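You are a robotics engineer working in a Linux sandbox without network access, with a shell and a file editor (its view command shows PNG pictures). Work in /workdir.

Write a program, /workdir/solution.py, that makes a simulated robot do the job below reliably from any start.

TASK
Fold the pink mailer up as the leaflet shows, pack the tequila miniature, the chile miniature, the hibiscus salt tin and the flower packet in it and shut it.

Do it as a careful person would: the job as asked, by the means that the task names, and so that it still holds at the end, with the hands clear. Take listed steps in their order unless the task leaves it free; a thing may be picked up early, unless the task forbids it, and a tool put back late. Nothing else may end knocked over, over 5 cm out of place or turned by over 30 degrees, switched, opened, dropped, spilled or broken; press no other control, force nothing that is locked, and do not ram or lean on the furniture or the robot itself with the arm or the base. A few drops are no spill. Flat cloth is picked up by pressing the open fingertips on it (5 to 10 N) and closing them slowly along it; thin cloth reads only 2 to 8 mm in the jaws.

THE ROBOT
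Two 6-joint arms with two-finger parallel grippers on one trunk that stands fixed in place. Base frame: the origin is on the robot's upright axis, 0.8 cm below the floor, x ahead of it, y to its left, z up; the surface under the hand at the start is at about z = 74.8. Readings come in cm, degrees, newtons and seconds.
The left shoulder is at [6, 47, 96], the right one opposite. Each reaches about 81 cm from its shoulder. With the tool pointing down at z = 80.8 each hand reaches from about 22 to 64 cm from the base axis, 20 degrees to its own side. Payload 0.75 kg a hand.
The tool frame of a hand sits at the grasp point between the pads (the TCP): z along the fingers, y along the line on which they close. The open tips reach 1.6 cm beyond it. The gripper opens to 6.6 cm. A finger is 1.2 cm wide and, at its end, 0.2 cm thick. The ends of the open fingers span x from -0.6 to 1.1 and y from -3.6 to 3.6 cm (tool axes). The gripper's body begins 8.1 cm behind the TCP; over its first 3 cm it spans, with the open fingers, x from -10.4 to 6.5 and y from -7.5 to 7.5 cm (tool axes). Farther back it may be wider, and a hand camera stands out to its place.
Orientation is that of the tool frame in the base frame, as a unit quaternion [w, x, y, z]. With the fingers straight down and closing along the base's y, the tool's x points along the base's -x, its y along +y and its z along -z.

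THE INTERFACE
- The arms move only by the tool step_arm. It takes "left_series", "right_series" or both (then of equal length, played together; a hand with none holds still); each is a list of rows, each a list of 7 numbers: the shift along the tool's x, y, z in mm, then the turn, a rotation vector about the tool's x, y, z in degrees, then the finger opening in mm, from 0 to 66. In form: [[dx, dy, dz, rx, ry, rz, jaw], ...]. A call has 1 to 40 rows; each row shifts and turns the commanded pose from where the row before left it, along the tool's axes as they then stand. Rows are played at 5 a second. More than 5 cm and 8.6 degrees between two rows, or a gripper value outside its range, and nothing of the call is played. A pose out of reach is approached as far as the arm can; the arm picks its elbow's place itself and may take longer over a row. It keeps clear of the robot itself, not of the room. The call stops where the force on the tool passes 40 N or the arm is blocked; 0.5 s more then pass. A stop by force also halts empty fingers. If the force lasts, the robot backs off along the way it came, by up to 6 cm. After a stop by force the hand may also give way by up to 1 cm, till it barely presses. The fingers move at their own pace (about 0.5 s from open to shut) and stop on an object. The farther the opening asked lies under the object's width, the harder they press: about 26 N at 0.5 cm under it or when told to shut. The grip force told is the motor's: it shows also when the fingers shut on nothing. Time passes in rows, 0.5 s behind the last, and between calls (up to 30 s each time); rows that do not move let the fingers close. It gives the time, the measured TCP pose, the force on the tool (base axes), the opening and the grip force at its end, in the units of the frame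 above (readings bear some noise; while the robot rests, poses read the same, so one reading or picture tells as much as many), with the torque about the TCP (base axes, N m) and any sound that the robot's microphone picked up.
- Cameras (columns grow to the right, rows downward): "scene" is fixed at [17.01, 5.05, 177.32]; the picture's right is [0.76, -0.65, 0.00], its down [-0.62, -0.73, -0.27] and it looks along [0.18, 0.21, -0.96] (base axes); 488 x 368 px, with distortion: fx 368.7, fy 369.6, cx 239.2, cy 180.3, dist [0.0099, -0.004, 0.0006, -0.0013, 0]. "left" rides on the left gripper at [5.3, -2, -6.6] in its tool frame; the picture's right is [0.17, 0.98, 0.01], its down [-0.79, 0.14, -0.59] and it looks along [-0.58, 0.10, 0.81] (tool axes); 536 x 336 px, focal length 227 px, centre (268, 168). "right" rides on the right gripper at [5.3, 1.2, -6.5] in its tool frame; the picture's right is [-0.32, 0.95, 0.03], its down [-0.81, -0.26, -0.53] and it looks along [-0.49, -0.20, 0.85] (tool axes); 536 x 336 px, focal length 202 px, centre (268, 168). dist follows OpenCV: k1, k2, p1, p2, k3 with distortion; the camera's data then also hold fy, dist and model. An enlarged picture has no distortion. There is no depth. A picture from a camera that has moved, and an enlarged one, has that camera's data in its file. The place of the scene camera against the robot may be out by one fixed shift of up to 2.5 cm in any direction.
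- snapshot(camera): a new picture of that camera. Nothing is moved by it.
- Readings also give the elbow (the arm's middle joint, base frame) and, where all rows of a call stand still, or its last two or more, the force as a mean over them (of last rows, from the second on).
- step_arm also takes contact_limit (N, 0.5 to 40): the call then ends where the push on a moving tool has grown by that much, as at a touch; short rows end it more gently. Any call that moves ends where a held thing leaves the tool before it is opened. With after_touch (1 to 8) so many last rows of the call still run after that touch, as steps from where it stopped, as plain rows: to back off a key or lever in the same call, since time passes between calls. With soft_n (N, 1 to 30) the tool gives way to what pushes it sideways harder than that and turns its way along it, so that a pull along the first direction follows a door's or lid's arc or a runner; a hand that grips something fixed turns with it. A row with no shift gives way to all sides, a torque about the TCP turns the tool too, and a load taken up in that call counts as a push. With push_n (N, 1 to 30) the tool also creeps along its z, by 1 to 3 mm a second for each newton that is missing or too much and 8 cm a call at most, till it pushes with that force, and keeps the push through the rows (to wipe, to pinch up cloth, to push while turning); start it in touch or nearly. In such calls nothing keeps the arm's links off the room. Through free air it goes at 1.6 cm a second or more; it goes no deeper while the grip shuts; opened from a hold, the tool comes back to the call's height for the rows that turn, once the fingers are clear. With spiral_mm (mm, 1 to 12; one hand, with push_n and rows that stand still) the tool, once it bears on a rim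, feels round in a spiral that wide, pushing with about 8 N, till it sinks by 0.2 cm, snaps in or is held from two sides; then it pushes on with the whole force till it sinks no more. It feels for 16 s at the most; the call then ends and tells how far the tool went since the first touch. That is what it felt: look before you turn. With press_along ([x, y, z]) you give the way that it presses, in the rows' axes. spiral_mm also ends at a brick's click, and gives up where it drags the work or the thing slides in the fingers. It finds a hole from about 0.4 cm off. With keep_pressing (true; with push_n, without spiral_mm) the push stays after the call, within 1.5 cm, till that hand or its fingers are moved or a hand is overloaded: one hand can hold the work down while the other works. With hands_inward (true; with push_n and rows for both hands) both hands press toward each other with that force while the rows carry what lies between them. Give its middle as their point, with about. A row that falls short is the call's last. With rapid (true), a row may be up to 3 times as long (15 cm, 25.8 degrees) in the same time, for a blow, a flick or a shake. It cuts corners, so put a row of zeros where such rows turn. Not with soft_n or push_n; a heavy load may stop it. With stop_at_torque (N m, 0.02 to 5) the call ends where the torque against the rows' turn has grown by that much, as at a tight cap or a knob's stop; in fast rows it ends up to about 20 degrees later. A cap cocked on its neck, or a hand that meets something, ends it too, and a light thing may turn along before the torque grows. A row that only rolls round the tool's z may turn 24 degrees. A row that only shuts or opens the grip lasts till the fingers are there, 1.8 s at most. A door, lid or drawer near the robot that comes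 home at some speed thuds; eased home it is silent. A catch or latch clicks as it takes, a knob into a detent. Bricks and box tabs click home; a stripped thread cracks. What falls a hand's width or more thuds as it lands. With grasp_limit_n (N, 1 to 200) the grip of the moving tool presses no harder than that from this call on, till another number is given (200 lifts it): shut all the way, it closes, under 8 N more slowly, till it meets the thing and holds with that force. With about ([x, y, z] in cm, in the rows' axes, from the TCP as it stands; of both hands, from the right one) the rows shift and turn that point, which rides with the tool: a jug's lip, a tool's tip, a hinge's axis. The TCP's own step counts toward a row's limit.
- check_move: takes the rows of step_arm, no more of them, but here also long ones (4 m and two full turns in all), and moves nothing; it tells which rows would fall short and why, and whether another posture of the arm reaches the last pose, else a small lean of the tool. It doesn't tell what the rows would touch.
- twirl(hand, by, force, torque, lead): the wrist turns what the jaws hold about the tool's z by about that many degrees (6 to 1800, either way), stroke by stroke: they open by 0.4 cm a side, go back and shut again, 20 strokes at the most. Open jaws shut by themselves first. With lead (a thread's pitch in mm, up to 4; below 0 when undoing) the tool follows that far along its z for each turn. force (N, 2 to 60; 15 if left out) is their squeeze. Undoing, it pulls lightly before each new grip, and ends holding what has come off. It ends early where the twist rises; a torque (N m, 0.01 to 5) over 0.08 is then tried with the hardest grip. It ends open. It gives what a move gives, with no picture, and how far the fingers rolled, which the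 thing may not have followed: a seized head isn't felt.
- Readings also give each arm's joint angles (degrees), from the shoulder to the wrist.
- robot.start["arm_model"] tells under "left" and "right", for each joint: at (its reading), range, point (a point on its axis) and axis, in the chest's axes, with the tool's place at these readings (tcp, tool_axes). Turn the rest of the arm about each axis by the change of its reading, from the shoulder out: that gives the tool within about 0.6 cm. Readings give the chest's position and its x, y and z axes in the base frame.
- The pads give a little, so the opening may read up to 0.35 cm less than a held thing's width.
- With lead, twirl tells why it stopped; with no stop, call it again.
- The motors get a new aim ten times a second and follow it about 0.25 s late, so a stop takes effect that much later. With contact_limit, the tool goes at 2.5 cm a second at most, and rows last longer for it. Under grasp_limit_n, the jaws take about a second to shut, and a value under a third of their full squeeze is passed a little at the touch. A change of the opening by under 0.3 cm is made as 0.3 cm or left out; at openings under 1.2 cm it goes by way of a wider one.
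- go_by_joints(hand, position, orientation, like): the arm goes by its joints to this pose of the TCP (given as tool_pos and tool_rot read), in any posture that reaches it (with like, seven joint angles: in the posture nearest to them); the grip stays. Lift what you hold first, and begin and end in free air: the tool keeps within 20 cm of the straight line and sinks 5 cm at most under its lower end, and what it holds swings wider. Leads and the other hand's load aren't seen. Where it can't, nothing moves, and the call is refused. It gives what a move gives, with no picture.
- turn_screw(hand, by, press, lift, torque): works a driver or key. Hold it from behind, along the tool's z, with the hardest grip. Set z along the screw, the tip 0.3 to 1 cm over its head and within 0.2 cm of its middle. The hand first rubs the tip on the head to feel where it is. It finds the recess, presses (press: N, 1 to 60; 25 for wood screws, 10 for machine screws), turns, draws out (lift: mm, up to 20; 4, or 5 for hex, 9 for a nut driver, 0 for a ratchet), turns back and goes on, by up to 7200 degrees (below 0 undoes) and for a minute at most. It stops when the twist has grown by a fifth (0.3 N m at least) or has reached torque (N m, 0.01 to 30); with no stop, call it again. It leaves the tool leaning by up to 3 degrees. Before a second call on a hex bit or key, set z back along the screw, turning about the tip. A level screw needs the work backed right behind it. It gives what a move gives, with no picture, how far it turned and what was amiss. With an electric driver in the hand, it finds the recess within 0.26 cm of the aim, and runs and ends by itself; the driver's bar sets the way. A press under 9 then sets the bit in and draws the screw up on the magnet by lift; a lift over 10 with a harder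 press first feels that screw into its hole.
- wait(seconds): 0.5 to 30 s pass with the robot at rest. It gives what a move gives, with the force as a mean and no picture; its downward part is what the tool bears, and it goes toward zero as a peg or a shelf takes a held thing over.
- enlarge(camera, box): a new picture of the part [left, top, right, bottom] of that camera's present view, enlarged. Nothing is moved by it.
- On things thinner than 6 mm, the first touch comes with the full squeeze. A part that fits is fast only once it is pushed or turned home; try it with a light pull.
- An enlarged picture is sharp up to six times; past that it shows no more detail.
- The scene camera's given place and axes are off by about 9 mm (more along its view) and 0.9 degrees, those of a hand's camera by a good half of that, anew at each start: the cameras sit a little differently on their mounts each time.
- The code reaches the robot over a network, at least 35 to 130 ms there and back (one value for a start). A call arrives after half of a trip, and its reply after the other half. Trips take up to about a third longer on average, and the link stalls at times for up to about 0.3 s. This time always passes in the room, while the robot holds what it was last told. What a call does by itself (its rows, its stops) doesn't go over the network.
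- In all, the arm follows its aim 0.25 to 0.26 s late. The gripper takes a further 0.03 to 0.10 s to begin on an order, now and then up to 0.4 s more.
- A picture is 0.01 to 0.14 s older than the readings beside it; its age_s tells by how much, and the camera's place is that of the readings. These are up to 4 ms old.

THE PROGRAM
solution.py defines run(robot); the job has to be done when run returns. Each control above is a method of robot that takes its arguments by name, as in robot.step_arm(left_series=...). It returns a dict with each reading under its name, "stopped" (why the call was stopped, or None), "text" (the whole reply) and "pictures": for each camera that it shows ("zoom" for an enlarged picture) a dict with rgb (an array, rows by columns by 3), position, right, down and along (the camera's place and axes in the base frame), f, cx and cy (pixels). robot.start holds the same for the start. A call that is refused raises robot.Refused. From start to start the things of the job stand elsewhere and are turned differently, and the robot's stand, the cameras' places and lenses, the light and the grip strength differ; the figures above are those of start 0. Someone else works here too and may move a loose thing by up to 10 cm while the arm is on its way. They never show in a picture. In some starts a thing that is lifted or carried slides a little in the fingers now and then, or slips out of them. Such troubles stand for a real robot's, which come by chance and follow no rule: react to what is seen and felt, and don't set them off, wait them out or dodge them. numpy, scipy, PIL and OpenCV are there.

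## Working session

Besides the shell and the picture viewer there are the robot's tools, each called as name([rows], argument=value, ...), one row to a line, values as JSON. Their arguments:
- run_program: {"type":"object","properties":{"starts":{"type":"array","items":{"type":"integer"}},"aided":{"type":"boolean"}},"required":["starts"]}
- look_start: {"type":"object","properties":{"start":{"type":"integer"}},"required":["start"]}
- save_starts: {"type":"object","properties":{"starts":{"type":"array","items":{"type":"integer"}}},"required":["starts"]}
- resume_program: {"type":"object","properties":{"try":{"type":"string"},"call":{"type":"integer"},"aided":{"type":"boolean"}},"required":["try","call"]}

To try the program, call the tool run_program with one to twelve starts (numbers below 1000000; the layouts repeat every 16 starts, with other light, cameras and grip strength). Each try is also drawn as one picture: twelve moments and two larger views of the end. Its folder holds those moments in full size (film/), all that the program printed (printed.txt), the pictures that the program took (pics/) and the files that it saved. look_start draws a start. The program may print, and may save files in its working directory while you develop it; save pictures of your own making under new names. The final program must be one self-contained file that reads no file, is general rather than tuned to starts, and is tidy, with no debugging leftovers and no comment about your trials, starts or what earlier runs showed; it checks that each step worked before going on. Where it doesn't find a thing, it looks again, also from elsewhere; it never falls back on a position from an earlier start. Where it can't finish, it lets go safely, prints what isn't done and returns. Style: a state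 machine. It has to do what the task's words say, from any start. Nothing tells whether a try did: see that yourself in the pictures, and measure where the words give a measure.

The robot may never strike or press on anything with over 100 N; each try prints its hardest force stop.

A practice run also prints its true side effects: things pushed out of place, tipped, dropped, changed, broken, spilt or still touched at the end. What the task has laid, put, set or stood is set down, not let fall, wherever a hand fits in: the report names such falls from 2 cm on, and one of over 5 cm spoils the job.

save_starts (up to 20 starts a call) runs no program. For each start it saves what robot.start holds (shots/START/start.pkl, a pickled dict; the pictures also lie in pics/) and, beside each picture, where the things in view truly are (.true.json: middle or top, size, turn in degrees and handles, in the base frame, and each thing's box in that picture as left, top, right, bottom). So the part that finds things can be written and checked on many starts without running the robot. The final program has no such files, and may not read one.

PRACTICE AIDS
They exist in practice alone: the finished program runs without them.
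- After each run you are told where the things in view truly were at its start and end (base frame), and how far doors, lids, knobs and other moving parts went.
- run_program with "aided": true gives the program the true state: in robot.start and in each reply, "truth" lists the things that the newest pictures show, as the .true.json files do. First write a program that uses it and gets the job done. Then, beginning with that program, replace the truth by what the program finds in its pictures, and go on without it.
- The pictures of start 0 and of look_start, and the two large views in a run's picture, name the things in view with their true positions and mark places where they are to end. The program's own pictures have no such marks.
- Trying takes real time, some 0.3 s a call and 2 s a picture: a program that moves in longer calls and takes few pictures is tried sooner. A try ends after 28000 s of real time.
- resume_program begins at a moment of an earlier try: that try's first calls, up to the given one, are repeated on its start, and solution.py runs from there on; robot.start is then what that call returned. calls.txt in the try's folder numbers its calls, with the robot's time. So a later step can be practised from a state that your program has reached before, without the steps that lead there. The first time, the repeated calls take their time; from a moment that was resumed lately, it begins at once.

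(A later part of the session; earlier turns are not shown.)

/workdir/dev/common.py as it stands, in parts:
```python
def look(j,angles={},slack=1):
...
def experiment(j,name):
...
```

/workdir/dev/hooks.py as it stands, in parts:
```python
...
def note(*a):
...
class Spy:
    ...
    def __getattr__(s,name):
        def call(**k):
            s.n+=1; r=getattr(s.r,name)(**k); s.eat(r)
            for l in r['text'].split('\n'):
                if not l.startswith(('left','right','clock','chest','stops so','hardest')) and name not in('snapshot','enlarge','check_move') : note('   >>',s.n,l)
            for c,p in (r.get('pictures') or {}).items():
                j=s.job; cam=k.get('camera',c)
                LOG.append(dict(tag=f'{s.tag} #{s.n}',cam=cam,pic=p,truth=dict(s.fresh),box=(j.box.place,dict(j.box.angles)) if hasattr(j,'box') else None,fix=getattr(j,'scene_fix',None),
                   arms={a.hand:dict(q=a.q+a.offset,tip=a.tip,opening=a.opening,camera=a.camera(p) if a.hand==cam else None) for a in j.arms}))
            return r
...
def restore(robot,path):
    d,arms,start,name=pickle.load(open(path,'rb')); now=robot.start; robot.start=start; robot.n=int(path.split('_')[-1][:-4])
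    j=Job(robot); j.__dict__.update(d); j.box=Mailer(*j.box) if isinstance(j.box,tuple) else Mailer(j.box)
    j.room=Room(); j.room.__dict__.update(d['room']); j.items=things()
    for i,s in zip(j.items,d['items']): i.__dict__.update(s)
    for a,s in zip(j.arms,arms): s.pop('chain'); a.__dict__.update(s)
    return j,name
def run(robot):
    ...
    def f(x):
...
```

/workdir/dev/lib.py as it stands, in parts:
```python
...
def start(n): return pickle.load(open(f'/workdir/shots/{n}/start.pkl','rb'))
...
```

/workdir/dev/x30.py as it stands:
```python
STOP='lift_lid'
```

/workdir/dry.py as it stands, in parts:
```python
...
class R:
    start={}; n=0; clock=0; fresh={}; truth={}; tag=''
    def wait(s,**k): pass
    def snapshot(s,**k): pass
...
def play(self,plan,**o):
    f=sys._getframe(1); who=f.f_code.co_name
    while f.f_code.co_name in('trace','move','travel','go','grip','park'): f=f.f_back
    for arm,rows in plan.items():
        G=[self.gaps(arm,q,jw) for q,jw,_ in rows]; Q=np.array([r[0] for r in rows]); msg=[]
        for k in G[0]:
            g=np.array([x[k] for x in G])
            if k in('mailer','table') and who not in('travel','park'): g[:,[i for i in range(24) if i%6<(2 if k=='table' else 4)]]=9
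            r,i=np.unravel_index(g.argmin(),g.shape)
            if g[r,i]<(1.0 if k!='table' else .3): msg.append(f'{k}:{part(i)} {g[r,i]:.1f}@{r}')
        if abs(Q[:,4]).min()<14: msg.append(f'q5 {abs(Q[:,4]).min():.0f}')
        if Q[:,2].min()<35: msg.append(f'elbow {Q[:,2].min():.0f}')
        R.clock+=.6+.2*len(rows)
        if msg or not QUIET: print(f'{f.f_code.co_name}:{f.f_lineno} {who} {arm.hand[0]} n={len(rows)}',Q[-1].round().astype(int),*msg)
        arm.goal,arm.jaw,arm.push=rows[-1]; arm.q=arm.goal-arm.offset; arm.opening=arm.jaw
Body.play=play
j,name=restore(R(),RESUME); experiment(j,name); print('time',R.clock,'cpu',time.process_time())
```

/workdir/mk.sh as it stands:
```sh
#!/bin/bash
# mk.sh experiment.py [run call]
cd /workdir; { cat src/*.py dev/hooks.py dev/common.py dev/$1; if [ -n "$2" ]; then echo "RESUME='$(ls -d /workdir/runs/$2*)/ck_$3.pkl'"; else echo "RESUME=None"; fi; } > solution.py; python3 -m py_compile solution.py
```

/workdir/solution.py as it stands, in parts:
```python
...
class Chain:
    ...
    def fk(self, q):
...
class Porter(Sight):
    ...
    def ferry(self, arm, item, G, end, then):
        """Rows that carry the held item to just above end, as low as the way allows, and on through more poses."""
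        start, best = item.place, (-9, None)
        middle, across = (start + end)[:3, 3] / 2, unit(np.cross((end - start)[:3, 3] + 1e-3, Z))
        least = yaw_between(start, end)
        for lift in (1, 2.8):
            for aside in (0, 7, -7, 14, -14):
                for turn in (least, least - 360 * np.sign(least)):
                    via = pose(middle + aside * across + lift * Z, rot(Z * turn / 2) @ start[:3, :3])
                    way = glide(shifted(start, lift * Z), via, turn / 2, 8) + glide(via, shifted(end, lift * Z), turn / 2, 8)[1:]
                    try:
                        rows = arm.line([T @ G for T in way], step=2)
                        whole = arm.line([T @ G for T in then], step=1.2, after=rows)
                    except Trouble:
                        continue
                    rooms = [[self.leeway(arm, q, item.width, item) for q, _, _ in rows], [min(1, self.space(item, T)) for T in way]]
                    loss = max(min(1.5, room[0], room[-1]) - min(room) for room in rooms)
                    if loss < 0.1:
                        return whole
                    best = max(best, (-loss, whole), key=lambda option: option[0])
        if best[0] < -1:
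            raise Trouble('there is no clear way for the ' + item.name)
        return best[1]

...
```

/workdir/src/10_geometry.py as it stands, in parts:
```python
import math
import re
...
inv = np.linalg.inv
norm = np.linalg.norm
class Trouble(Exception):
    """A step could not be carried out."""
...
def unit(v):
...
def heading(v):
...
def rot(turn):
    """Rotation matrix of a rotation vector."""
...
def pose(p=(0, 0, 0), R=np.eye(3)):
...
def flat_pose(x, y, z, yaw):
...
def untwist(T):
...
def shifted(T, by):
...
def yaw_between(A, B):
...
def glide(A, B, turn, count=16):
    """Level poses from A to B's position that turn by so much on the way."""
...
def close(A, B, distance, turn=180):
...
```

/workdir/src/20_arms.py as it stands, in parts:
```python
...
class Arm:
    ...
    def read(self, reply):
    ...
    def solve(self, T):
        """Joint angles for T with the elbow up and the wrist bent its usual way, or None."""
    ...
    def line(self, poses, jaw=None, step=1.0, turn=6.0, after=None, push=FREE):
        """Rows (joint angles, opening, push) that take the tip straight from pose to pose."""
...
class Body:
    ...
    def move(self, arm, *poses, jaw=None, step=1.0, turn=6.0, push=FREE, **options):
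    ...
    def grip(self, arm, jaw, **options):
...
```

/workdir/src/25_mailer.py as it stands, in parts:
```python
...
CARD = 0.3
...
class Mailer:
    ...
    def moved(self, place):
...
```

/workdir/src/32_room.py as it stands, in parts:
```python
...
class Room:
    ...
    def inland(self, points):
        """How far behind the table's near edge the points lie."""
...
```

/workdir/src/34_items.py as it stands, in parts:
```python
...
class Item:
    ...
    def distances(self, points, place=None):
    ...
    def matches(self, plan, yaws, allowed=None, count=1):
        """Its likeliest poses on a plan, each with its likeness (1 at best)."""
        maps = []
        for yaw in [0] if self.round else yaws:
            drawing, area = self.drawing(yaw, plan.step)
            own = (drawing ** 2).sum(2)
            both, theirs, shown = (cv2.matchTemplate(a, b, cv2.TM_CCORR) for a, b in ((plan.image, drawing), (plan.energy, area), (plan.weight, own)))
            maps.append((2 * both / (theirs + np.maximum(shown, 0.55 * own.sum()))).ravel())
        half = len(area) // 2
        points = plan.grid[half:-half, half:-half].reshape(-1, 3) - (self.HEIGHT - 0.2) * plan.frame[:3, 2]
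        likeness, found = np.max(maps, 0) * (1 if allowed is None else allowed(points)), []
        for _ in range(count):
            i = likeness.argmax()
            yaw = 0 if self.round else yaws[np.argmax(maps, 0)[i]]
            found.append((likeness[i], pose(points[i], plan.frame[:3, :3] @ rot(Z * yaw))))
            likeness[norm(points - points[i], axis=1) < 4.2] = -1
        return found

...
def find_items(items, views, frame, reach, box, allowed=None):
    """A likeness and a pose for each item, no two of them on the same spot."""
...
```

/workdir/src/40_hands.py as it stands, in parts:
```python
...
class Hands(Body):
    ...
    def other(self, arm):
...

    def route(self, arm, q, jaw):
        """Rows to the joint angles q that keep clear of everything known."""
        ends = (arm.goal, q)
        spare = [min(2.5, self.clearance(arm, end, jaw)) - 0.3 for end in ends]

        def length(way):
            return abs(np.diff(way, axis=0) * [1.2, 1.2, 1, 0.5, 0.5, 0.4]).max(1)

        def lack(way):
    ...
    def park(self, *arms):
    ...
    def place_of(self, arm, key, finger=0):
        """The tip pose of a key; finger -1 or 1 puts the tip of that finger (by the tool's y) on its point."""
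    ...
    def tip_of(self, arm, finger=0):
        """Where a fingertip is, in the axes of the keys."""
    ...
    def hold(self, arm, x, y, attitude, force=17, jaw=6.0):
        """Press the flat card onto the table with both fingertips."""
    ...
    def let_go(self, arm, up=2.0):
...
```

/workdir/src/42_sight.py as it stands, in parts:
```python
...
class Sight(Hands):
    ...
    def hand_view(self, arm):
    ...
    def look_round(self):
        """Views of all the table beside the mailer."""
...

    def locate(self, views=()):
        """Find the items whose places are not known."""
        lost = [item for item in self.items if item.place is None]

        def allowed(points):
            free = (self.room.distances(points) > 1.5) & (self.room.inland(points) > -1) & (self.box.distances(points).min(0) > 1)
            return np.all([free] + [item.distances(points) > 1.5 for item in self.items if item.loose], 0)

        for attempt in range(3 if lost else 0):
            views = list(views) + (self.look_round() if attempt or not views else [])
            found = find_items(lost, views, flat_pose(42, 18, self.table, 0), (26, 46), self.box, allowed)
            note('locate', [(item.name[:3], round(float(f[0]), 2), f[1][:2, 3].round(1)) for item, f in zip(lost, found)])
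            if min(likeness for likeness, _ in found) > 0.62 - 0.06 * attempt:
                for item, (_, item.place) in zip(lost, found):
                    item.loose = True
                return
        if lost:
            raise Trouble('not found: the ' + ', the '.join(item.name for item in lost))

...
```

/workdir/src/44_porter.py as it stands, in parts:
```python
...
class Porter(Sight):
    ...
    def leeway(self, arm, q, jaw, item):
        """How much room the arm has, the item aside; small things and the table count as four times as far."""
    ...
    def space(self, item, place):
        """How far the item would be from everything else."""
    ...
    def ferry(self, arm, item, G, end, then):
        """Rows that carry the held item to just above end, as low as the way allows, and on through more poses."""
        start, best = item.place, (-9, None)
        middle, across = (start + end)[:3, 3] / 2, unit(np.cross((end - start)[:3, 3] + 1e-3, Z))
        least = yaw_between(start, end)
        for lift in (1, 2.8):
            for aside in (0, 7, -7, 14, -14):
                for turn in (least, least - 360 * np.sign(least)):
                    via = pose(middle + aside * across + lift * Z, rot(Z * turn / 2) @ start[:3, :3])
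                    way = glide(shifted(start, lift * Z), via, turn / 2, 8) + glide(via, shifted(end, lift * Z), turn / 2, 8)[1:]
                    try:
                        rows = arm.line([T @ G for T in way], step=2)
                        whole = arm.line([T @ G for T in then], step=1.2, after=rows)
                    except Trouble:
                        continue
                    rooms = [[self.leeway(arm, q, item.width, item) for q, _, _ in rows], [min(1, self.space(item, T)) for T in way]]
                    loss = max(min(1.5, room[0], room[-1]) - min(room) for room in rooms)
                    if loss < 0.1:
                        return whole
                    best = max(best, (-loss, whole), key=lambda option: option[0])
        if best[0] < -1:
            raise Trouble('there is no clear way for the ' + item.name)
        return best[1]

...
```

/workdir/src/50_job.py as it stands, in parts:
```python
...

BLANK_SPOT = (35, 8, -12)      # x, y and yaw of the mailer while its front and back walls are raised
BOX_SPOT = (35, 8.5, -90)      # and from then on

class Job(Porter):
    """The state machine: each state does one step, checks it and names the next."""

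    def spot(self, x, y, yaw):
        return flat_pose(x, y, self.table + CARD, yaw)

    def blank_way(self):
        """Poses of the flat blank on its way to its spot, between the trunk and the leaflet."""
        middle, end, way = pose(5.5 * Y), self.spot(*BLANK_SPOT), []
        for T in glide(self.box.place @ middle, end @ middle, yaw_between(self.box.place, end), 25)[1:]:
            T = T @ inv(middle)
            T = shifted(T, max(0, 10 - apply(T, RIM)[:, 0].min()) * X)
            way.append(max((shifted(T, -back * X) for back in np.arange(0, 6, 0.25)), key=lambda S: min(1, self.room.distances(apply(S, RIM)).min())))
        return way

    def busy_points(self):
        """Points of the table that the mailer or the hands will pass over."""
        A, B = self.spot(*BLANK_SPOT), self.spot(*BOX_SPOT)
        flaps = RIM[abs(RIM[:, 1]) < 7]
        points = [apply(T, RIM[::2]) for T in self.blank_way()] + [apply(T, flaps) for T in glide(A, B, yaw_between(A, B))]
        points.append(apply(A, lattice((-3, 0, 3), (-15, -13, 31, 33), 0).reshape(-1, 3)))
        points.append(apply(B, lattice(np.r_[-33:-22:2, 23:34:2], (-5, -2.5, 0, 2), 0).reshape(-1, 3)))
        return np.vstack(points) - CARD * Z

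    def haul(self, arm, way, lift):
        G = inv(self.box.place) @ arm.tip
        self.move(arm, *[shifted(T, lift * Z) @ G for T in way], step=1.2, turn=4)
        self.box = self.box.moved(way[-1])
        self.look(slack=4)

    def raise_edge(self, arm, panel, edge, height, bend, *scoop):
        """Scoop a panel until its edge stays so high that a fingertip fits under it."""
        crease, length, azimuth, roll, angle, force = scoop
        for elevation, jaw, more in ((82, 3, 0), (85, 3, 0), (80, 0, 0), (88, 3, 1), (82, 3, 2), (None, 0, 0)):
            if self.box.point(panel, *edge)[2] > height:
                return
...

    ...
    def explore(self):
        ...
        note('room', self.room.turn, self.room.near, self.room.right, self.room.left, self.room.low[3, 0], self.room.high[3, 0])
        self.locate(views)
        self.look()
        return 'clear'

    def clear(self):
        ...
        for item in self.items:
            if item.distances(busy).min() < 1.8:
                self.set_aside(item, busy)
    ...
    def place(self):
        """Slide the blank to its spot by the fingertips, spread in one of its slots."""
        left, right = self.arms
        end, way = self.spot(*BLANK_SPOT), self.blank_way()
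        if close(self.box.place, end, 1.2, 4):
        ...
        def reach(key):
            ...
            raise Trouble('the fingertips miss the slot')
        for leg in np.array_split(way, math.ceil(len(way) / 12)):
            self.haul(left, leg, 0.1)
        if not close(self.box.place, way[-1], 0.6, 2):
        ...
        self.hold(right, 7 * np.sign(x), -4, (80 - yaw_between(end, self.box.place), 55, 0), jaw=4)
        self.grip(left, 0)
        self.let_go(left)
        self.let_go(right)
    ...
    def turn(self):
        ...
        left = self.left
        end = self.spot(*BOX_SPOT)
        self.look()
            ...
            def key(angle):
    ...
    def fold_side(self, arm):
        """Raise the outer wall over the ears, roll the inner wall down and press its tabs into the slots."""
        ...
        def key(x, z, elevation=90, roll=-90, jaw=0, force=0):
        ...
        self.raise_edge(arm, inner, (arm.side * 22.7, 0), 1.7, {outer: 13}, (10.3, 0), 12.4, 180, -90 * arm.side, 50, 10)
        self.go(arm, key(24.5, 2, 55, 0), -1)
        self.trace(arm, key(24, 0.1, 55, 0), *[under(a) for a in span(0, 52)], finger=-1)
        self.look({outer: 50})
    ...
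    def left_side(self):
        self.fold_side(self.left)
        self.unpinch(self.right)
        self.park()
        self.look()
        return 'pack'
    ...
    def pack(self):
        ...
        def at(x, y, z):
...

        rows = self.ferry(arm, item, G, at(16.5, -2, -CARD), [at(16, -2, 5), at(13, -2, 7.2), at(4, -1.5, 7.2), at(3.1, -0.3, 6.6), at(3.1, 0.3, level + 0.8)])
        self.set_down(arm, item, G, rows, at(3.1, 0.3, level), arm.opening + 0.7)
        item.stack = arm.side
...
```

View /workdir/v/a.png

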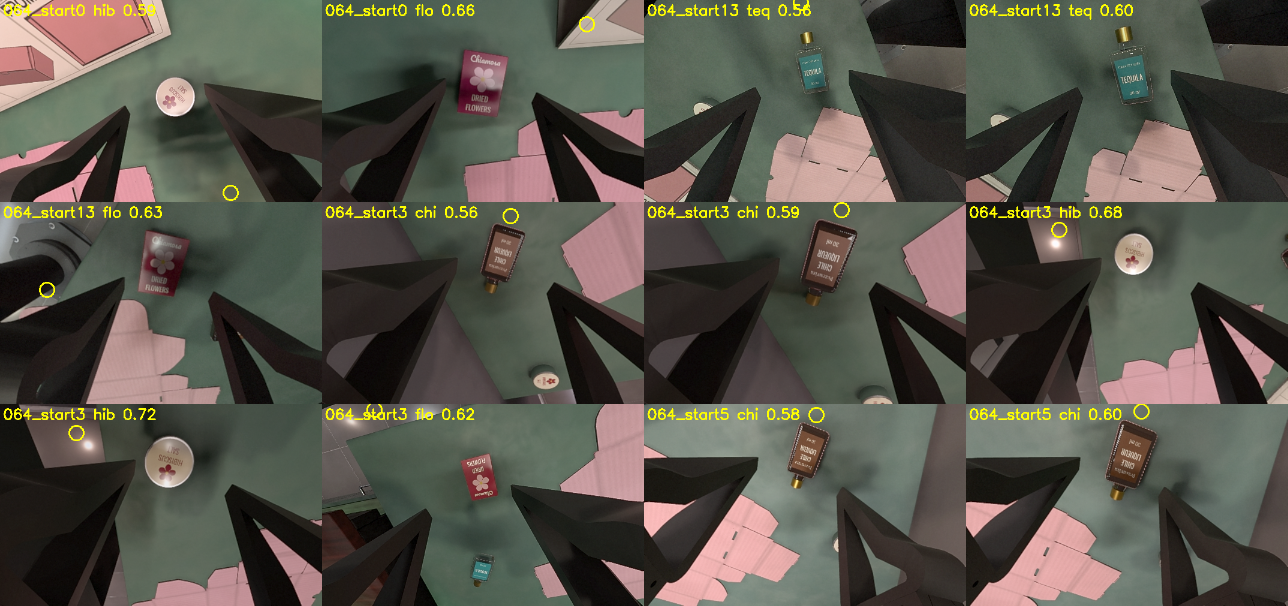

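```bash
cd /workdir && python3 - <<'EOF'
def sub(p,*pairs):
    s=open(p).read()
    for a,b in zip(pairs[::2],pairs[1::2]):
        assert s.count(a)==1,(s.count(a),a); s=s.replace(a,b)
    open(p,'w').write(s)
open('/workdir/dev/sub.py','w').write('''def sub(p,*pairs):
    import glob
    p=glob.glob('/workdir/src/'+p+'*')[0] if p[0].isdigit() else '/workdir/'+p
    s=open(p).read()
    for a,b in zip(pairs[::2],pairs[1::2]):
        if isinstance(a,tuple):
            i=s.index(a[0]); k=s.index(a[1],i) if a[1] else len(s); s=s[:i]+b+s[k:]
        else:
            assert s.count(a)==1,(s.count(a),a); s=s.replace(a,b)
    open(p,'w').write(s)
''')
exec(open('/workdir/dev/sub.py').read())
sub('34','0.55 * own.sum()','0.75 * own.sum()')
sub('42',('    def locate(self',None),'''    def vacant(self, points, items):
        """Which points of the table these items may lie on."""
        free = (self.room.distances(points + 3 * Z) > 1) & (self.room.inland(points) > -1) & (self.box.distances(points + Z).min(0) > 0.5)
        return np.all([free] + [other.distances(points) > 1.3 for other in self.items if other.loose and other not in items], 0)

    def locate(self, views=()):
        """Find the items whose places are not known."""
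        lost = [item for item in self.items if item.place is None]
        for attempt in range(3 if lost else 0):
            views = list(views) + (self.look_round() if attempt or not views else [])
            found = find_items(lost, views, flat_pose(42, 18, self.table, 0), (26, 46), self.box, lambda points: self.vacant(points, lost))
            note('locate', [(item.name[:3], round(float(f[0]), 2), f[1][:2, 3].round(1)) for item, f in zip(lost, found)])
            if min(likeness for likeness, _ in found) > 0.66 - 0.08 * attempt:
                for item, (_, item.place) in zip(lost, found):
                    item.loose = True
                return
        if lost:
            raise Trouble('not found: the ' + ', the '.join(item.name for item in lost))

    def confirm(self, arm, item, distance):
        """Measure the item again by the hand's camera, and make sure that it has not moved."""
        def likely(points):
            return self.vacant(points, [item]) * (1 - 0.015 * norm(points - before[:3, 3], axis=1))

        before = item.place
        (likeness, item.place), = find_items([item], [self.hand_view(arm)], before, (9, 9), self.box, likely)
        note('  confirm', item.name[:3], float(likeness), untwist(inv(before) @ item.place)[[0, 1, 5]])
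        if likeness < 0.45:
            item.place, item.loose = None, False
        if likeness < 0.45 or not close(before, item.place, distance, 20):
            raise Trouble('the %s is not where it was' % item.name)
''')
sub('50',"item.distances(busy).min() < 1.8","item.distances(busy).min() < 1.1",
('    def haul(','    def raise_edge'),'''    def haul(self, arm, way, lift=0, press=0):
        G = inv(self.box.place) @ arm.aim
        self.move(arm, *[shifted(T, lift * Z) @ G for T in way], step=1.2, turn=4, push=-press * Z)
        self.box = self.box.moved(way[-1])
        self.look(slack=4)

''',
("        for leg in np.array_split(way, math","        self.grip(left, 0)\n        self.let_go(left)"),'''        for leg in np.array_split(way, math.ceil(len(way) / 8)) + [way[-1:]]:
            if left.opening < 0.7 and not close(self.box.place, way[-1], 0.5, 1.5):
                self.haul(left, leg, press=2)
                note('  hauled', left.opening, self.tip_of(left))
        if left.opening < 0.7:
            holds = [(x, -4, 0, azimuth - heading(self.box.place[:3, 0]), 55, 0, 4) for x in (7, 2, -3) for azimuth in (60, 75, 90)]
            x, y, _, *attitude, jaw = max(holds, key=lambda key: self.ease(right, self.place_of(right, key)))
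            self.hold(right, x, y, attitude, jaw=jaw)
''',"self.haul(left, leg, 0.1)","self.haul(left, leg, lift=0.1)")
sub('40','''    def route(self''','''    def ease(self, arm, T):
        """How far the arm would be from the room and the other arm with its tip at T; -9 out of reach."""
        q = arm.solve(T)
        gaps = {} if q is None else self.gaps(arm, q, 4)
        return min(gaps['room'].min(), gaps['hand'].min(), q[2] / 10) if gaps else -9

    def route(self''')
sub('dev/hooks.py',"if not l.startswith(('left','right','clock','chest','stops so','hardest')) and","if ('reach' in l or not l.startswith(('left','right','clock','chest','stops so','hardest'))) and")
EOF
echo "STOP='turn'" > dev/x30.py; ./mk.sh x30.py 065_start1/ 93; ./dry.py -q
```

```text
  File "solution.py", line 1864
    RESUME='/workdir/runs/065_start1/calls.txt
           ^
SyntaxError: unterminated string literal (detected at line 1864)
Traceback (most recent call last):
  File "/workdir/./dry.py", line 4, in <module>
    src=open('/workdir/solution.py').read(); exec(src)
                                             ~~~~^^^^^
  File "<string>", line 1864
    RESUME='/workdir/runs/065_start1/calls.txt
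           ^
SyntaxError: unterminated string literal (detected at line 1864)
```

```bash
cd /workdir && cat > mk.sh <<'EOF'
#!/bin/bash
# mk.sh experiment.py [run call]
cd /workdir; { cat src/*.py dev/hooks.py dev/common.py dev/$1; if [ -n "$2" ]; then echo "RESUME='$(ls -d /workdir/runs/$2* | head -1)/ck_$3.pkl'"; else echo "RESUME=None"; fi; } > solution.py; python3 -m py_compile solution.py
EOF
sed -i "s/    def wait(s,\*\*k): pass/    def wait(s,**k): pass/; s/^Body.play=play/Body.play=play; Body.wait=lambda s,t:0; Job.expect=lambda *a:0/" dry.py; sed -i "s/arm.opening=arm.jaw/arm.opening=arm.jaw if arm.jaw>1.35 else .2/" dry.py;  ./mk.sh x30.py 065_start1 93; ./dry.py -q
```

```text
== place
== lift_lid
== front_wall
scoop:1038 trace r n=10 [56 45 68  4 60 66] hand:rail 0.9@9
scoop:1040 trace r n=6 [54 39 82  4 51 63] hand:rail 0.9@0
front_wall:1485 travel r n=21 [  51   31  115   99   17 -121] mailer:tip 0.9@19
front_wall:1486 trace r n=21 [  54   42  102  132   27 -148] mailer:cam 0.5@20
== back_wall
back_wall:1511 trace l n=15 [ 33  28 114  82  46 -40] mailer:motor -3.4@11
back_wall:1512 trace l n=8 [ 39  30 110  72  38 -27] mailer:rail -1.7@1
back_wall:1514 trace l n=13 [ 18  33 120  88  65 -60] mailer:motor -3.3@7
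== turn
time 128.99999999999997 cpu 1.876780579
```

```bash
cd /workdir && python3 - <<'EOF'
exec(open('dev/sub.py').read())
sub('dry.py',"Job.expect=lambda *a:0","Job.expect=Job.confirm=lambda *a:0","arm.opening=arm.jaw if arm.jaw>1.35 else .2","arm.lim=o.get('grasp_limit_n',getattr(arm,'lim',200)); arm.opening=arm.jaw if arm.jaw>1.35 else .2 if arm.lim>99 else 4.3")
EOF
echo "STOP=None" > dev/x30.py; ./mk.sh x30.py 065_start1 93; ./dry.py -q | sed -n '12,200p'
```

```text
== turn
== turn
== right_ears
pinch:988 grip l n=2 [ 49  22 120  31  26 113] mailer:fing 0.6@0
anchor:996 move l n=1 [ 49  22 120  31  26 113] mailer:fing 0.6@0
fold_ears:1550 trace r n=22 [  43   35  116  110   39 -147] mailer:rail 0.9@13
fold_ears:1550 trace r n=22 [  38   39  107   99   40 -138] mailer:rail -0.2@15
fold_ears:1553 trace r n=9 [  46   42  102  106   37 -138] mailer:rail -0.0@8
fold_ears:1555 trace r n=8 [  39   37  114  106   43 -146] mailer:rail -0.0@0 room:motor 0.7@7
unpinch:999 move l n=1 [ 49  22 120  31  26 113] mailer:fing 0.9@0
== right_side
pinch:986 move l n=6 [  20   36  112   88   53 -142] mailer:rail 0.3@5
pinch:988 grip l n=2 [  20   36  112   88   53 -142] mailer:fing -0.3@0
right_side:1616 trace l n=2 [  20   35  115   90   53 -144] mailer:fing -1.3@1
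scoop:1026 trace r n=4 [  47   33  103    9   39 -139] room:rail 0.9@3
fold_side:1575 travel r n=14 [  35   25  125   74   29 -121] mailer:tip -0.3@2 room:cam -3.2@12
fold_side:1576 trace r n=23 [  41   22  117   78   33 -115] room:cam -4.1@0
fold_side:1579 trace r n=29 [  60   48   58    0   73 -120] mailer:cam -1.7@23
fold_side:1581 trace r n=10 [  60   49   65    0   66 -120] mailer:cam -1.7@0
fold_side:1584 trace r n=4 [  59   48   67    0   65 -121] mailer:cam -0.8@3
fold_side:1585 grip r n=2 [  59   48   67    0   65 -121] mailer:cam -0.8@0
fold_side:1593 grip r n=2 [  59   48   67    0   65 -121] mailer:cam -0.8@0
fold_side:1594 trace r n=7 [  59   43   64    0   72 -121] mailer:cam -1.4@3
fold_side:1596 trace r n=3 [  59   45   65    0   71 -121] mailer:cam -1.2@1
fold_side:1598 trace r n=4 [  59   45   65    0   70 -121] mailer:cam -1.0@0
fold_side:1599 trace r n=4 [  59   43   63    0   74 -121] mailer:cam -1.2@1
== left_ears
pinch:985 travel r n=2 [  59   43   64    0   72 -121] mailer:cam -1.1@0
pinch:986 move r n=5 [  59   47   67    0   66 -121] mailer:cam -1.2@2
pinch:988 grip r n=2 [  59   47   67    0   66 -121] mailer:cam -0.7@0
anchor:996 move r n=1 [  59   47   67    0   66 -121] mailer:cam -0.7@0
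unpinch:999 move l n=1 [  20   35  115   90   53 -144] mailer:fing -0.8@0
unpinch:1000 grip l n=2 [  20   35  115   90   53 -144] mailer:rail 0.5@0
unpinch:1001 move l n=5 [  14   29  119   83   56 -142] mailer:fing 0.6@0
fold_ears:1550 trace l n=22 [  17   28  136   95   52 -161] mailer:rail -1.3@14
fold_ears:1550 trace l n=22 [  14   32  125   87   53 -152] mailer:brkt -0.3@15
fold_ears:1553 trace l n=9 [  24   33  126   99   51 -155] mailer:fing -0.8@8
fold_ears:1555 trace l n=8 [  13   31  131   90   55 -158] mailer:fing -0.8@0
== left_side
scoop:1038 trace l n=19 [ 33  10 118   9  48  27] mailer:rail 1.0@7
fold_side:1575 travel l n=18 [   4   19  138   63   40 -142] mailer:tip 0.5@0
fold_side:1579 trace l n=29 [  49   23  104    0   52 -131] mailer:cam -1.7@23
fold_side:1581 trace l n=10 [  47   27  108    0   45 -133] mailer:cam -1.7@0
fold_side:1584 trace l n=4 [  47   26  109    0   45 -133] mailer:cam -0.9@3
fold_side:1585 grip l n=2 [  47   26  109    0   45 -133] mailer:cam -0.9@0
fold_side:1593 grip l n=2 [  47   26  109    0   45 -133] mailer:cam -0.9@0
fold_side:1594 trace l n=7 [  47   19  107    0   54 -133] mailer:cam -1.5@3
fold_side:1596 trace l n=3 [  47   21  107    0   52 -133] mailer:cam -1.4@1
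fold_side:1598 trace l n=4 [  47   22  107    0   51 -133] mailer:cam -1.3@0
fold_side:1599 trace l n=4 [  47   18  106    0   56 -133] mailer:cam -1.4@1
unpinch:999 move r n=1 [  59   47   67    0   66 -121] mailer:cam -0.7@0
unpinch:1000 grip r n=2 [  59   47   67    0   66 -121] mailer:cam -0.7@0
unpinch:1001 move r n=5 [  59   43   64    0   72 -121] mailer:cam -1.2@1
left_side:1633 park l n=15 [   8  -15  105    0   88 -133] mailer:rail 0.3@0
left_side:1633 park r n=14 [  52  -15  100    0   88 -121] mailer:rail 0.5@0
== pack
take_up:1221 grip r n=2 [ 61  35  99  -2  59 -31] tequila miniature:tip -0.5@0Traceback (most recent call last):
  File "/workdir/./dry.py", line 33, in <module>
    j,name=restore(R(),RESUME); experiment(j,name); print('time',R.clock,'cpu',time.process_time())
                                ~~~~~~~~~~^^^^^^^^
  File "<string>", line 1854, in experiment
  File "<string>", line 1661, in pack
  File "<string>", line 1249, in ferry
Trouble: there is no clear way for the tequila miniature
```

```bash
cd /workdir && python3 - <<'EOF'
exec(open('dev/sub.py').read())
sub('50',('BLANK_SPOT = ','class Job'),'',
('    def spot(self','    def blank_way'),'''    def choose_spots(self):
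        """Where the mailer lies while its front and back walls are raised, while its sides are folded, and while it is packed."""
        self.wall_spot, self.side_spot, self.pack_spot = (
            flat_pose(35, y, self.table + CARD, yaw) for y, yaw in ((8, -12), (np.clip(self.room.right + 35, 8.5, 12), -90), (5, -90)))

''',
"pose(5.5 * Y), self.spot(*BLANK_SPOT), []","pose(5.5 * Y), self.wall_spot, []",
"self.spot(*BLANK_SPOT), self.spot(*BOX_SPOT)","self.wall_spot, self.side_spot",
"end, way = self.spot(*BLANK_SPOT),","end, way = self.wall_spot,",
"end = self.spot(*BOX_SPOT)","end = self.side_spot",
"        self.locate(views)\n","        self.choose_spots()\n        self.locate(views)\n",
"key(24.5, 2, 55, 0)","key(23.8, 2, 62, 0)","key(24, 0.1, 55, 0)","key(23.4, 0.1, 60, 0)",
'''        self.fold_side(self.left)
''','''        self.fold_side(self.left)
        self.park(self.left)
        self.haul(self.right, [self.pack_spot], lift=0.1)
''')
sub('dev/hooks.py',"    return j,name","    if name!='explore': j.choose_spots()\n    return j,name")
EOF
./mk.sh x30.py 065_start1 93; ./dry.py -q | sed -n '/== right_side/,$p' | grep -v 'mailer:cam\|mailer:fing\|fold_ears'
```

```text
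== right_side
pinch:986 move l n=6 [  16   36  114   85   55 -144] mailer:rail 0.3@5
fold_side:1574 travel r n=16 [ 42  26 117  51  27 -92] mailer:tip 0.1@12 room:cam -0.2@14
fold_side:1575 trace r n=22 [  44   24  113   76   31 -110] room:cam -0.2@0
== left_ears
unpinch:1000 grip l n=2 [  16   34  117   87   55 -146] mailer:rail 0.5@0
== left_side
scoop:1038 trace l n=19 [ 29   8 121  10  47  23] mailer:rail 1.0@7
fold_side:1574 travel l n=17 [   4   16  138   52   36 -131] mailer:tip 0.6@0
left_side:1631 park l n=14 [   8  -15  105    0   88 -136] mailer:rail 0.3@0
left_side:1634 park r n=13 [  52  -15  100    0   88 -123] mailer:rail 0.6@0
== pack
take_up:1221 grip r n=2 [ 61  35  99  -2  59 -31] tequila miniature:tip -0.5@0
== pack
take_up:1221 grip r n=2 [  39   57   53  -13   64 -137] chile miniature:tip -0.5@0Traceback (most recent call last):
  File "/workdir/./dry.py", line 33, in <module>
    j,name=restore(R(),RESUME); experiment(j,name); print('time',R.clock,'cpu',time.process_time())
                                ~~~~~~~~~~^^^^^^^^
  File "<string>", line 1856, in experiment
  File "<string>", line 1662, in pack
  File "<string>", line 1249, in ferry
Trouble: there is no clear way for the chile miniature
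```

```bash
cd /workdir && sed -i 's/^                    except Trouble:$/                    except Trouble as t:\n                        note(t)/; s/^                    if loss < 0.1:/                    note(lift,aside,turn,loss,np.min(rooms[0]),np.min(rooms[1]))\n&/' solution.py && ./dry.py -q -n 2>&1 | tail -32 | head -12
```

```text
take_up:1221 grip r n=2 [  39   57   53  -13   64 -137] chile miniature:tip -0.5@0
      grasp chile miniature 4.3
    1 0 -2.0 8.3 -6.8 1
    the right hand cannot reach [ 52.8 -13.6  76.5]
    1 7 -2.0 14.463934813174424 -12.963934813174424 0.0
    the right hand cannot reach [ 52.9 -12.2  76.5]
    1 -7 -2.0 3.7203205555292156 -2.2203205555292156 1
    the right hand cannot reach [ 52.6 -15.   76.5]
    the right hand cannot reach [47.5 -2.  76.5]
    the right hand cannot reach [ 53.1 -10.8  76.5]
    1 -14 -2.0 8.108985683553637 -6.608985683553638 -5.590254253072146
    the right hand cannot reach [ 52.5 -16.4  76.5]
```

```bash
cd /workdir && python3 - <<'EOF'
exec(open('dev/sub.py').read())
sub('44',('        start, best = item.place','        if best[0] < -1'),'''        start, best = item.place, (-9, None)
        along, least = (end - start)[:3, 3], yaw_between(start, end)
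        across = unit(np.cross(along + 1e-3, Z))
        for lift, aside, part, turn in itertools.product((1, 2.8), (0, 4, -4, 8, -8, 12, -12), (0.7, 0.4), (least, least - 360 * np.sign(least))):
            via = pose(start[:3, 3] + part * along + aside * across + lift * Z, rot(Z * turn * part) @ start[:3, :3])
            way = glide(shifted(start, lift * Z), via, turn * part, 8) + glide(via, shifted(end, lift * Z), turn * (1 - part), 8)[1:]
            try:
                rows = arm.line([T @ G for T in way], step=2)
                whole = arm.line([T @ G for T in then], step=1.2, after=rows)
            except Trouble:
                continue
            rooms = [[self.leeway(arm, q, item.width, item) for q, _, _ in rows], [min(1, self.space(item, T)) for T in way]]
            loss = max(min(1.5, room[0], room[-1]) - min(room) for room in rooms)
            if loss < 0.1:
                return whole
            best = max(best, (-loss, whole), key=lambda option: option[0])
''')
sub('10','import math','import itertools\nimport math')
sub('50',"at(16.5, -2, -CARD), [at(16, -2, 5), at(13, -2, 7.2), at(4, -1.5, 7.2)","at(17.5, -3, -CARD), [at(16, -3, 5), at(13, -3, 7.2), at(4, -2, 7.2)")
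EOF
./mk.sh x30.py 065_start1 93; ./dry.py -q | sed -n '/== pack/,$p'
```

```text
== pack
take_up:1222 grip r n=2 [ 61  35  99  -2  59 -31] tequila miniature:tip -0.5@0
set_down:1254 set_down r n=45 [  64   57   52  -14   72 -111] mailer:cam -0.7@39
set_down:1256 set_down r n=3 [  64   58   52  -14   71 -110] mailer:cam -0.0@0
set_down:1261 grip r n=2 [  64   58   52  -14   71 -110] mailer:cam 0.1@0
pack:1664 move r n=10 [  66   49   52  -14   80 -111] mailer:cam 0.1@0
== pack
take_up:1216 travel r n=45 [  39   53   46  -12   75 -140] mailer:cam 0.6@0
take_up:1222 grip r n=2 [  39   57   53  -13   64 -137] chile miniature:tip -0.5@0Traceback (most recent call last):
  File "/workdir/./dry.py", line 33, in <module>
    j,name=restore(R(),RESUME); experiment(j,name); print('time',R.clock,'cpu',time.process_time())
                                ~~~~~~~~~~^^^^^^^^
  File "<string>", line 1855, in experiment
  File "<string>", line 1661, in pack
  File "<string>", line 1248, in ferry
Trouble: there is no clear way for the chile miniature
```

```bash
cd /workdir && python3 - <<'EOF'
s=open('solution.py').read()
s=s.replace("            if loss < 0.1:\n","            k=int(np.argmin(rooms[0])); g=self.gaps(arm,rows[k][0],4); note('F',lift,aside,part,turn,loss,np.min(rooms[1]),k,len(rows),arm.chain.fk(rows[k][0])[:3,3],{n[:4]:(round(float(v.min()),1),int(v.argmin())) for n,v in g.items() if v.min()<1 and n not in('table',item.name)})\n            if loss < 0.1:\n")
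open('solution.py','w').write(s)
EOF
./dry.py -q -n 2>&1 | grep ' F ' | sed -n '1,3p;6,7p;10,11p;18,26p'
```

```text
    F 1 0 0.7 86.0 0 1 16 22 [ 30.56 -12.77  76.54] {}
    F 1 0 0.7 -2.0 7.94773913282221 1 13 22 [ 40.05 -12.96  76.54] {'mail': (-1.6, 30)}
    F 1 0 0.4 -2.0 8.3 1 8 15 [ 43.82 -13.17  76.54] {'mail': (-1.7, 24)}
    F 1 -4 0.7 -2.0 6.768909711757203 1 9 22 [ 44.5  -15.78  76.54] {'mail': (-1.3, 24)}
    F 1 -4 0.4 -2.0 7.3864576340019426 1 12 22 [ 40.72 -15.57  76.54] {'mail': (-1.5, 29)}
    F 1 -8 0.7 -2.0 3.178131038559242 0.14817211821577914 14 22 [ 38.44 -20.88  76.54] {'room': (-1.7, 10)}
    F 1 -8 0.4 -2.0 3.6972925904259797 -0.34781370397800515 7 22 [ 45.34 -21.27  76.54] {'room': (-2.2, 4)}
    F 2.8 4 0.4 -2.0 8.3 1 14 23 [ 40.01 -10.66  78.34] {'mail': (-1.7, 29)}
    F 2.8 -4 0.7 -2.0 8.016346451292197 1 11 23 [ 43.33 -16.    78.34] {'mail': (-1.6, 24)}
    F 2.8 -4 0.4 -2.0 8.161077444750976 1 14 23 [ 39.75 -15.23  78.34] {'mail': (-1.7, 29)}
    F 2.8 8 0.7 -2.0 12.501579895519145 0.0 13 23 [41.58 -6.17 78.34] {'mail': (-2.8, 37)}
    F 2.8 8 0.4 -2.0 12.3 0.0 5 23 [49.99 -8.94 78.34] {'mail': (-2.7, 35)}
    F 2.8 -8 0.7 -2.0 3.1576455712607747 0.14817211821577914 15 23 [ 38.44 -20.88  78.34] {'room': (-1.7, 4)}
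    F 2.8 -8 0.4 -2.0 3.3947760793992052 -0.34781370397800515 8 23 [ 45.34 -21.27  78.34] {'room': (-1.9, 3)}
    F 2.8 12 0.7 -2.0 15.469737851803762 0.0 13 23 [41.78 -2.75 78.34] {'mail': (-3.5, 37)}
    F 2.8 12 0.4 -2.0 14.110792301297547 0.0 20 30 [41.3  -5.3  78.34] {'mail': (-3.2, 37)}
```

```bash
cd /workdir && python3 - <<'EOF'
exec(open('dev/sub.py').read())
sub('44',('        for lift, aside, part, turn','            try:'),'''        for lift, aside, turn in itertools.product((1, 2.8), (0, 2, -2, 4, -4, 6, -6, 9, -9, 13, -13), (least, least - 360 * np.sign(least))):
            way = [shifted(T, lift * Z + aside * across * min(1, i / 4, (15 - i) / 3)) for i, T in enumerate(glide(start, end, turn, 16))]
''')
sub('50',"(5, -90)))","(np.clip(self.room.right + 30.5, 5, 7), -90)))",
"at(3.1, -0.3, 6.6), at(3.1, 0.3, level + 0.8)","at(3.1, -0.8, 6.6), at(3.1, 0.1, level + 0.8)","at(3.1, 0.3, level)","at(3.1, 0.1, level)")
EOF
./mk.sh x30.py 065_start1 93; ./dry.py -q | sed -n '/== pack/,$p' | grep -v 'miniature:tip\|tin:tip\|packet:tip'
```

```text
== pack
set_down:1253 set_down r n=39 [  65   62   43  -14   76 -111] mailer:cam -0.2@33
set_down:1255 set_down r n=3 [  65   62   43  -14   76 -111] mailer:cam 0.2@0
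set_down:1260 grip r n=2 [  65   62   43  -14   76 -111] mailer:cam 0.3@0
pack:1663 move r n=10 [  67   54   43  -13   85 -111] mailer:cam 0.3@0
== pack
take_up:1216 travel r n=42 [  39   53   46  -12   75 -140] mailer:cam 0.7@0Traceback (most recent call last):
  File "/workdir/./dry.py", line 33, in <module>
    j,name=restore(R(),RESUME); experiment(j,name); print('time',R.clock,'cpu',time.process_time())
                                ~~~~~~~~~~^^^^^^^^
  File "<string>", line 1854, in experiment
  File "<string>", line 1660, in pack
  File "<string>", line 1247, in ferry
Trouble: there is no clear way for the chile miniature
```

```bash
cd /workdir && python3 - <<'EOF'
s=open('solution.py').read()
s=s.replace("            if loss < 0.1:\n","            k=int(np.argmin(rooms[0])); g=self.gaps(arm,rows[k][0],4); note('F',lift,aside,turn,loss,np.min(rooms[1]),k,len(rows),arm.chain.fk(rows[k][0])[:3,3],{n[:4]:(round(float(v.min()),1),int(v.argmin())) for n,v in g.items() if v.min()<1 and n not in('table',item.name)})\n            if loss < 0.1:\n")
open('solution.py','w').write(s)
EOF
./dry.py -q -n 2>&1 | grep ' F ' | grep -- '1 -[2469] \|8 -[2469] '
```

```text
    F 1 -2 -2.0 8.128926777577366 1 7 16 [ 43.99 -14.35  76.54] {'mail': (-1.7, 24)}
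    F 1 -4 -2.0 2.073509901030273 1 9 19 [ 40.66 -15.92  76.54] {'mail': (-0.1, 29)}
    F 1 -6 -2.0 1.416957729248415 1 8 23 [ 48.06 -18.93  76.54] {'room': (0.1, 4)}
    F 1 -9 -2.0 4.382996189880343 -1.0399215675704099 8 23 [ 47.66 -21.9   76.54] {'room': (-2.9, 4)}
    F 2.8 -2 -2.0 7.211657318250287 1 8 17 [ 43.99 -14.35  78.34] {'mail': (-1.4, 24)}
    F 2.8 -4 -2.0 2.358480393424929 1 11 20 [ 39.13 -15.71  78.34] {'mail': (-0.2, 29)}
    F 2.8 -6 -2.0 1.416957636950484 1 9 24 [ 48.06 -18.93  78.34] {'room': (0.1, 4)}
    F 2.8 -9 -2.0 4.076804271668843 -1.0399215675704099 9 24 [ 47.66 -21.9   78.34] {'room': (-2.6, 3)}
```

```bash
cd /workdir && python3 - <<'EOF'
exec(open('dev/sub.py').read())
sub('44',"(0, 2, -2, 4, -4, 6, -6, 9, -9, 13, -13)","sorted(range(-12, 13), key=abs)","min(1.5, room[0], room[-1])","min(1, room[0], room[-1])","[min(1, self.space(item, T)) for T in way]","[self.space(item, T) for T in way]","if best[0] < -1:","if best[0] < -2:")
EOF
./mk.sh x30.py 065_start1 93; ./dry.py -q | sed -n '/== pack/,$p' | grep -v 'miniature:tip\|tin:tip\|packet:tip'
```

```text
== pack
set_down:1253 set_down r n=39 [  65   62   43  -14   76 -111] mailer:cam -0.2@33
set_down:1255 set_down r n=3 [  65   62   43  -14   76 -111] mailer:cam 0.2@0
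set_down:1260 grip r n=2 [  65   62   43  -14   76 -111] mailer:cam 0.3@0
pack:1663 move r n=10 [  67   54   43  -13   85 -111] mailer:cam 0.3@0
== pack
take_up:1216 travel r n=42 [  39   53   46  -12   75 -140] mailer:cam 0.7@0
set_down:1253 set_down r n=41 [  65   60   42  -14   78 -111] mailer:cam -0.3@40 room:rail 1.0@4
set_down:1255 set_down r n=3 [  65   61   43  -14   77 -111] mailer:cam -0.2@0
set_down:1260 grip r n=2 [  65   61   43  -14   77 -111] mailer:cam -0.1@0
pack:1663 move r n=8 [  67   54   43  -13   85 -111] mailer:cam -0.0@0
== pack
pack:1647 park r n=15 [  52  -15  100    0   88 -111] mailer:cam 0.7@0
set_down:1253 set_down l n=39 [  57   34   97  -15   43 -113] mailer:cam -0.5@33
set_down:1255 set_down l n=4 [  57   36   97  -15   42 -112] mailer:cam -0.1@0
set_down:1260 grip l n=2 [  57   36   97  -15   42 -112] mailer:cam 0.1@0
pack:1663 move l n=10 [  59   24   97  -13   54 -114] mailer:cam 0.1@0
== pack
take_up:1216 travel l n=23 [ -6  11 119 -16  50 -79] mailer:cam 0.8@0
set_down:1253 set_down l n=53 [  57   32   97  -14   45 -114] mailer:cam -0.5@52
set_down:1255 set_down l n=3 [  57   33   97  -15   44 -113] mailer:cam -0.5@0
set_down:1260 grip l n=2 [  57   33   97  -15   44 -113] mailer:cam -0.3@0
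pack:1663 move l n=8 [  59   24   97  -13   54 -114] mailer:cam -0.3@0
== pack
pack:1643 park l n=18 [   8  -15  105    0   88 -114] mailer:cam 0.8@0
== wings
== tuck
== shut
shut:1737 trace l n=6 [ 71  24 105 -48  43   5] mailer:fing -0.0@5
shut:1737 trace l n=6 [ 71  26 106 -50  41   8] mailer:fing -0.6@4
shut:1738 trace l n=5 [ 74  22 106 -47  45   6] mailer:fing -0.1@0
== done
time 525.1999999999998 cpu 10.173549137
```

```bash
cd /workdir && ./mk.sh x30.py
```

```text
(no output)
```

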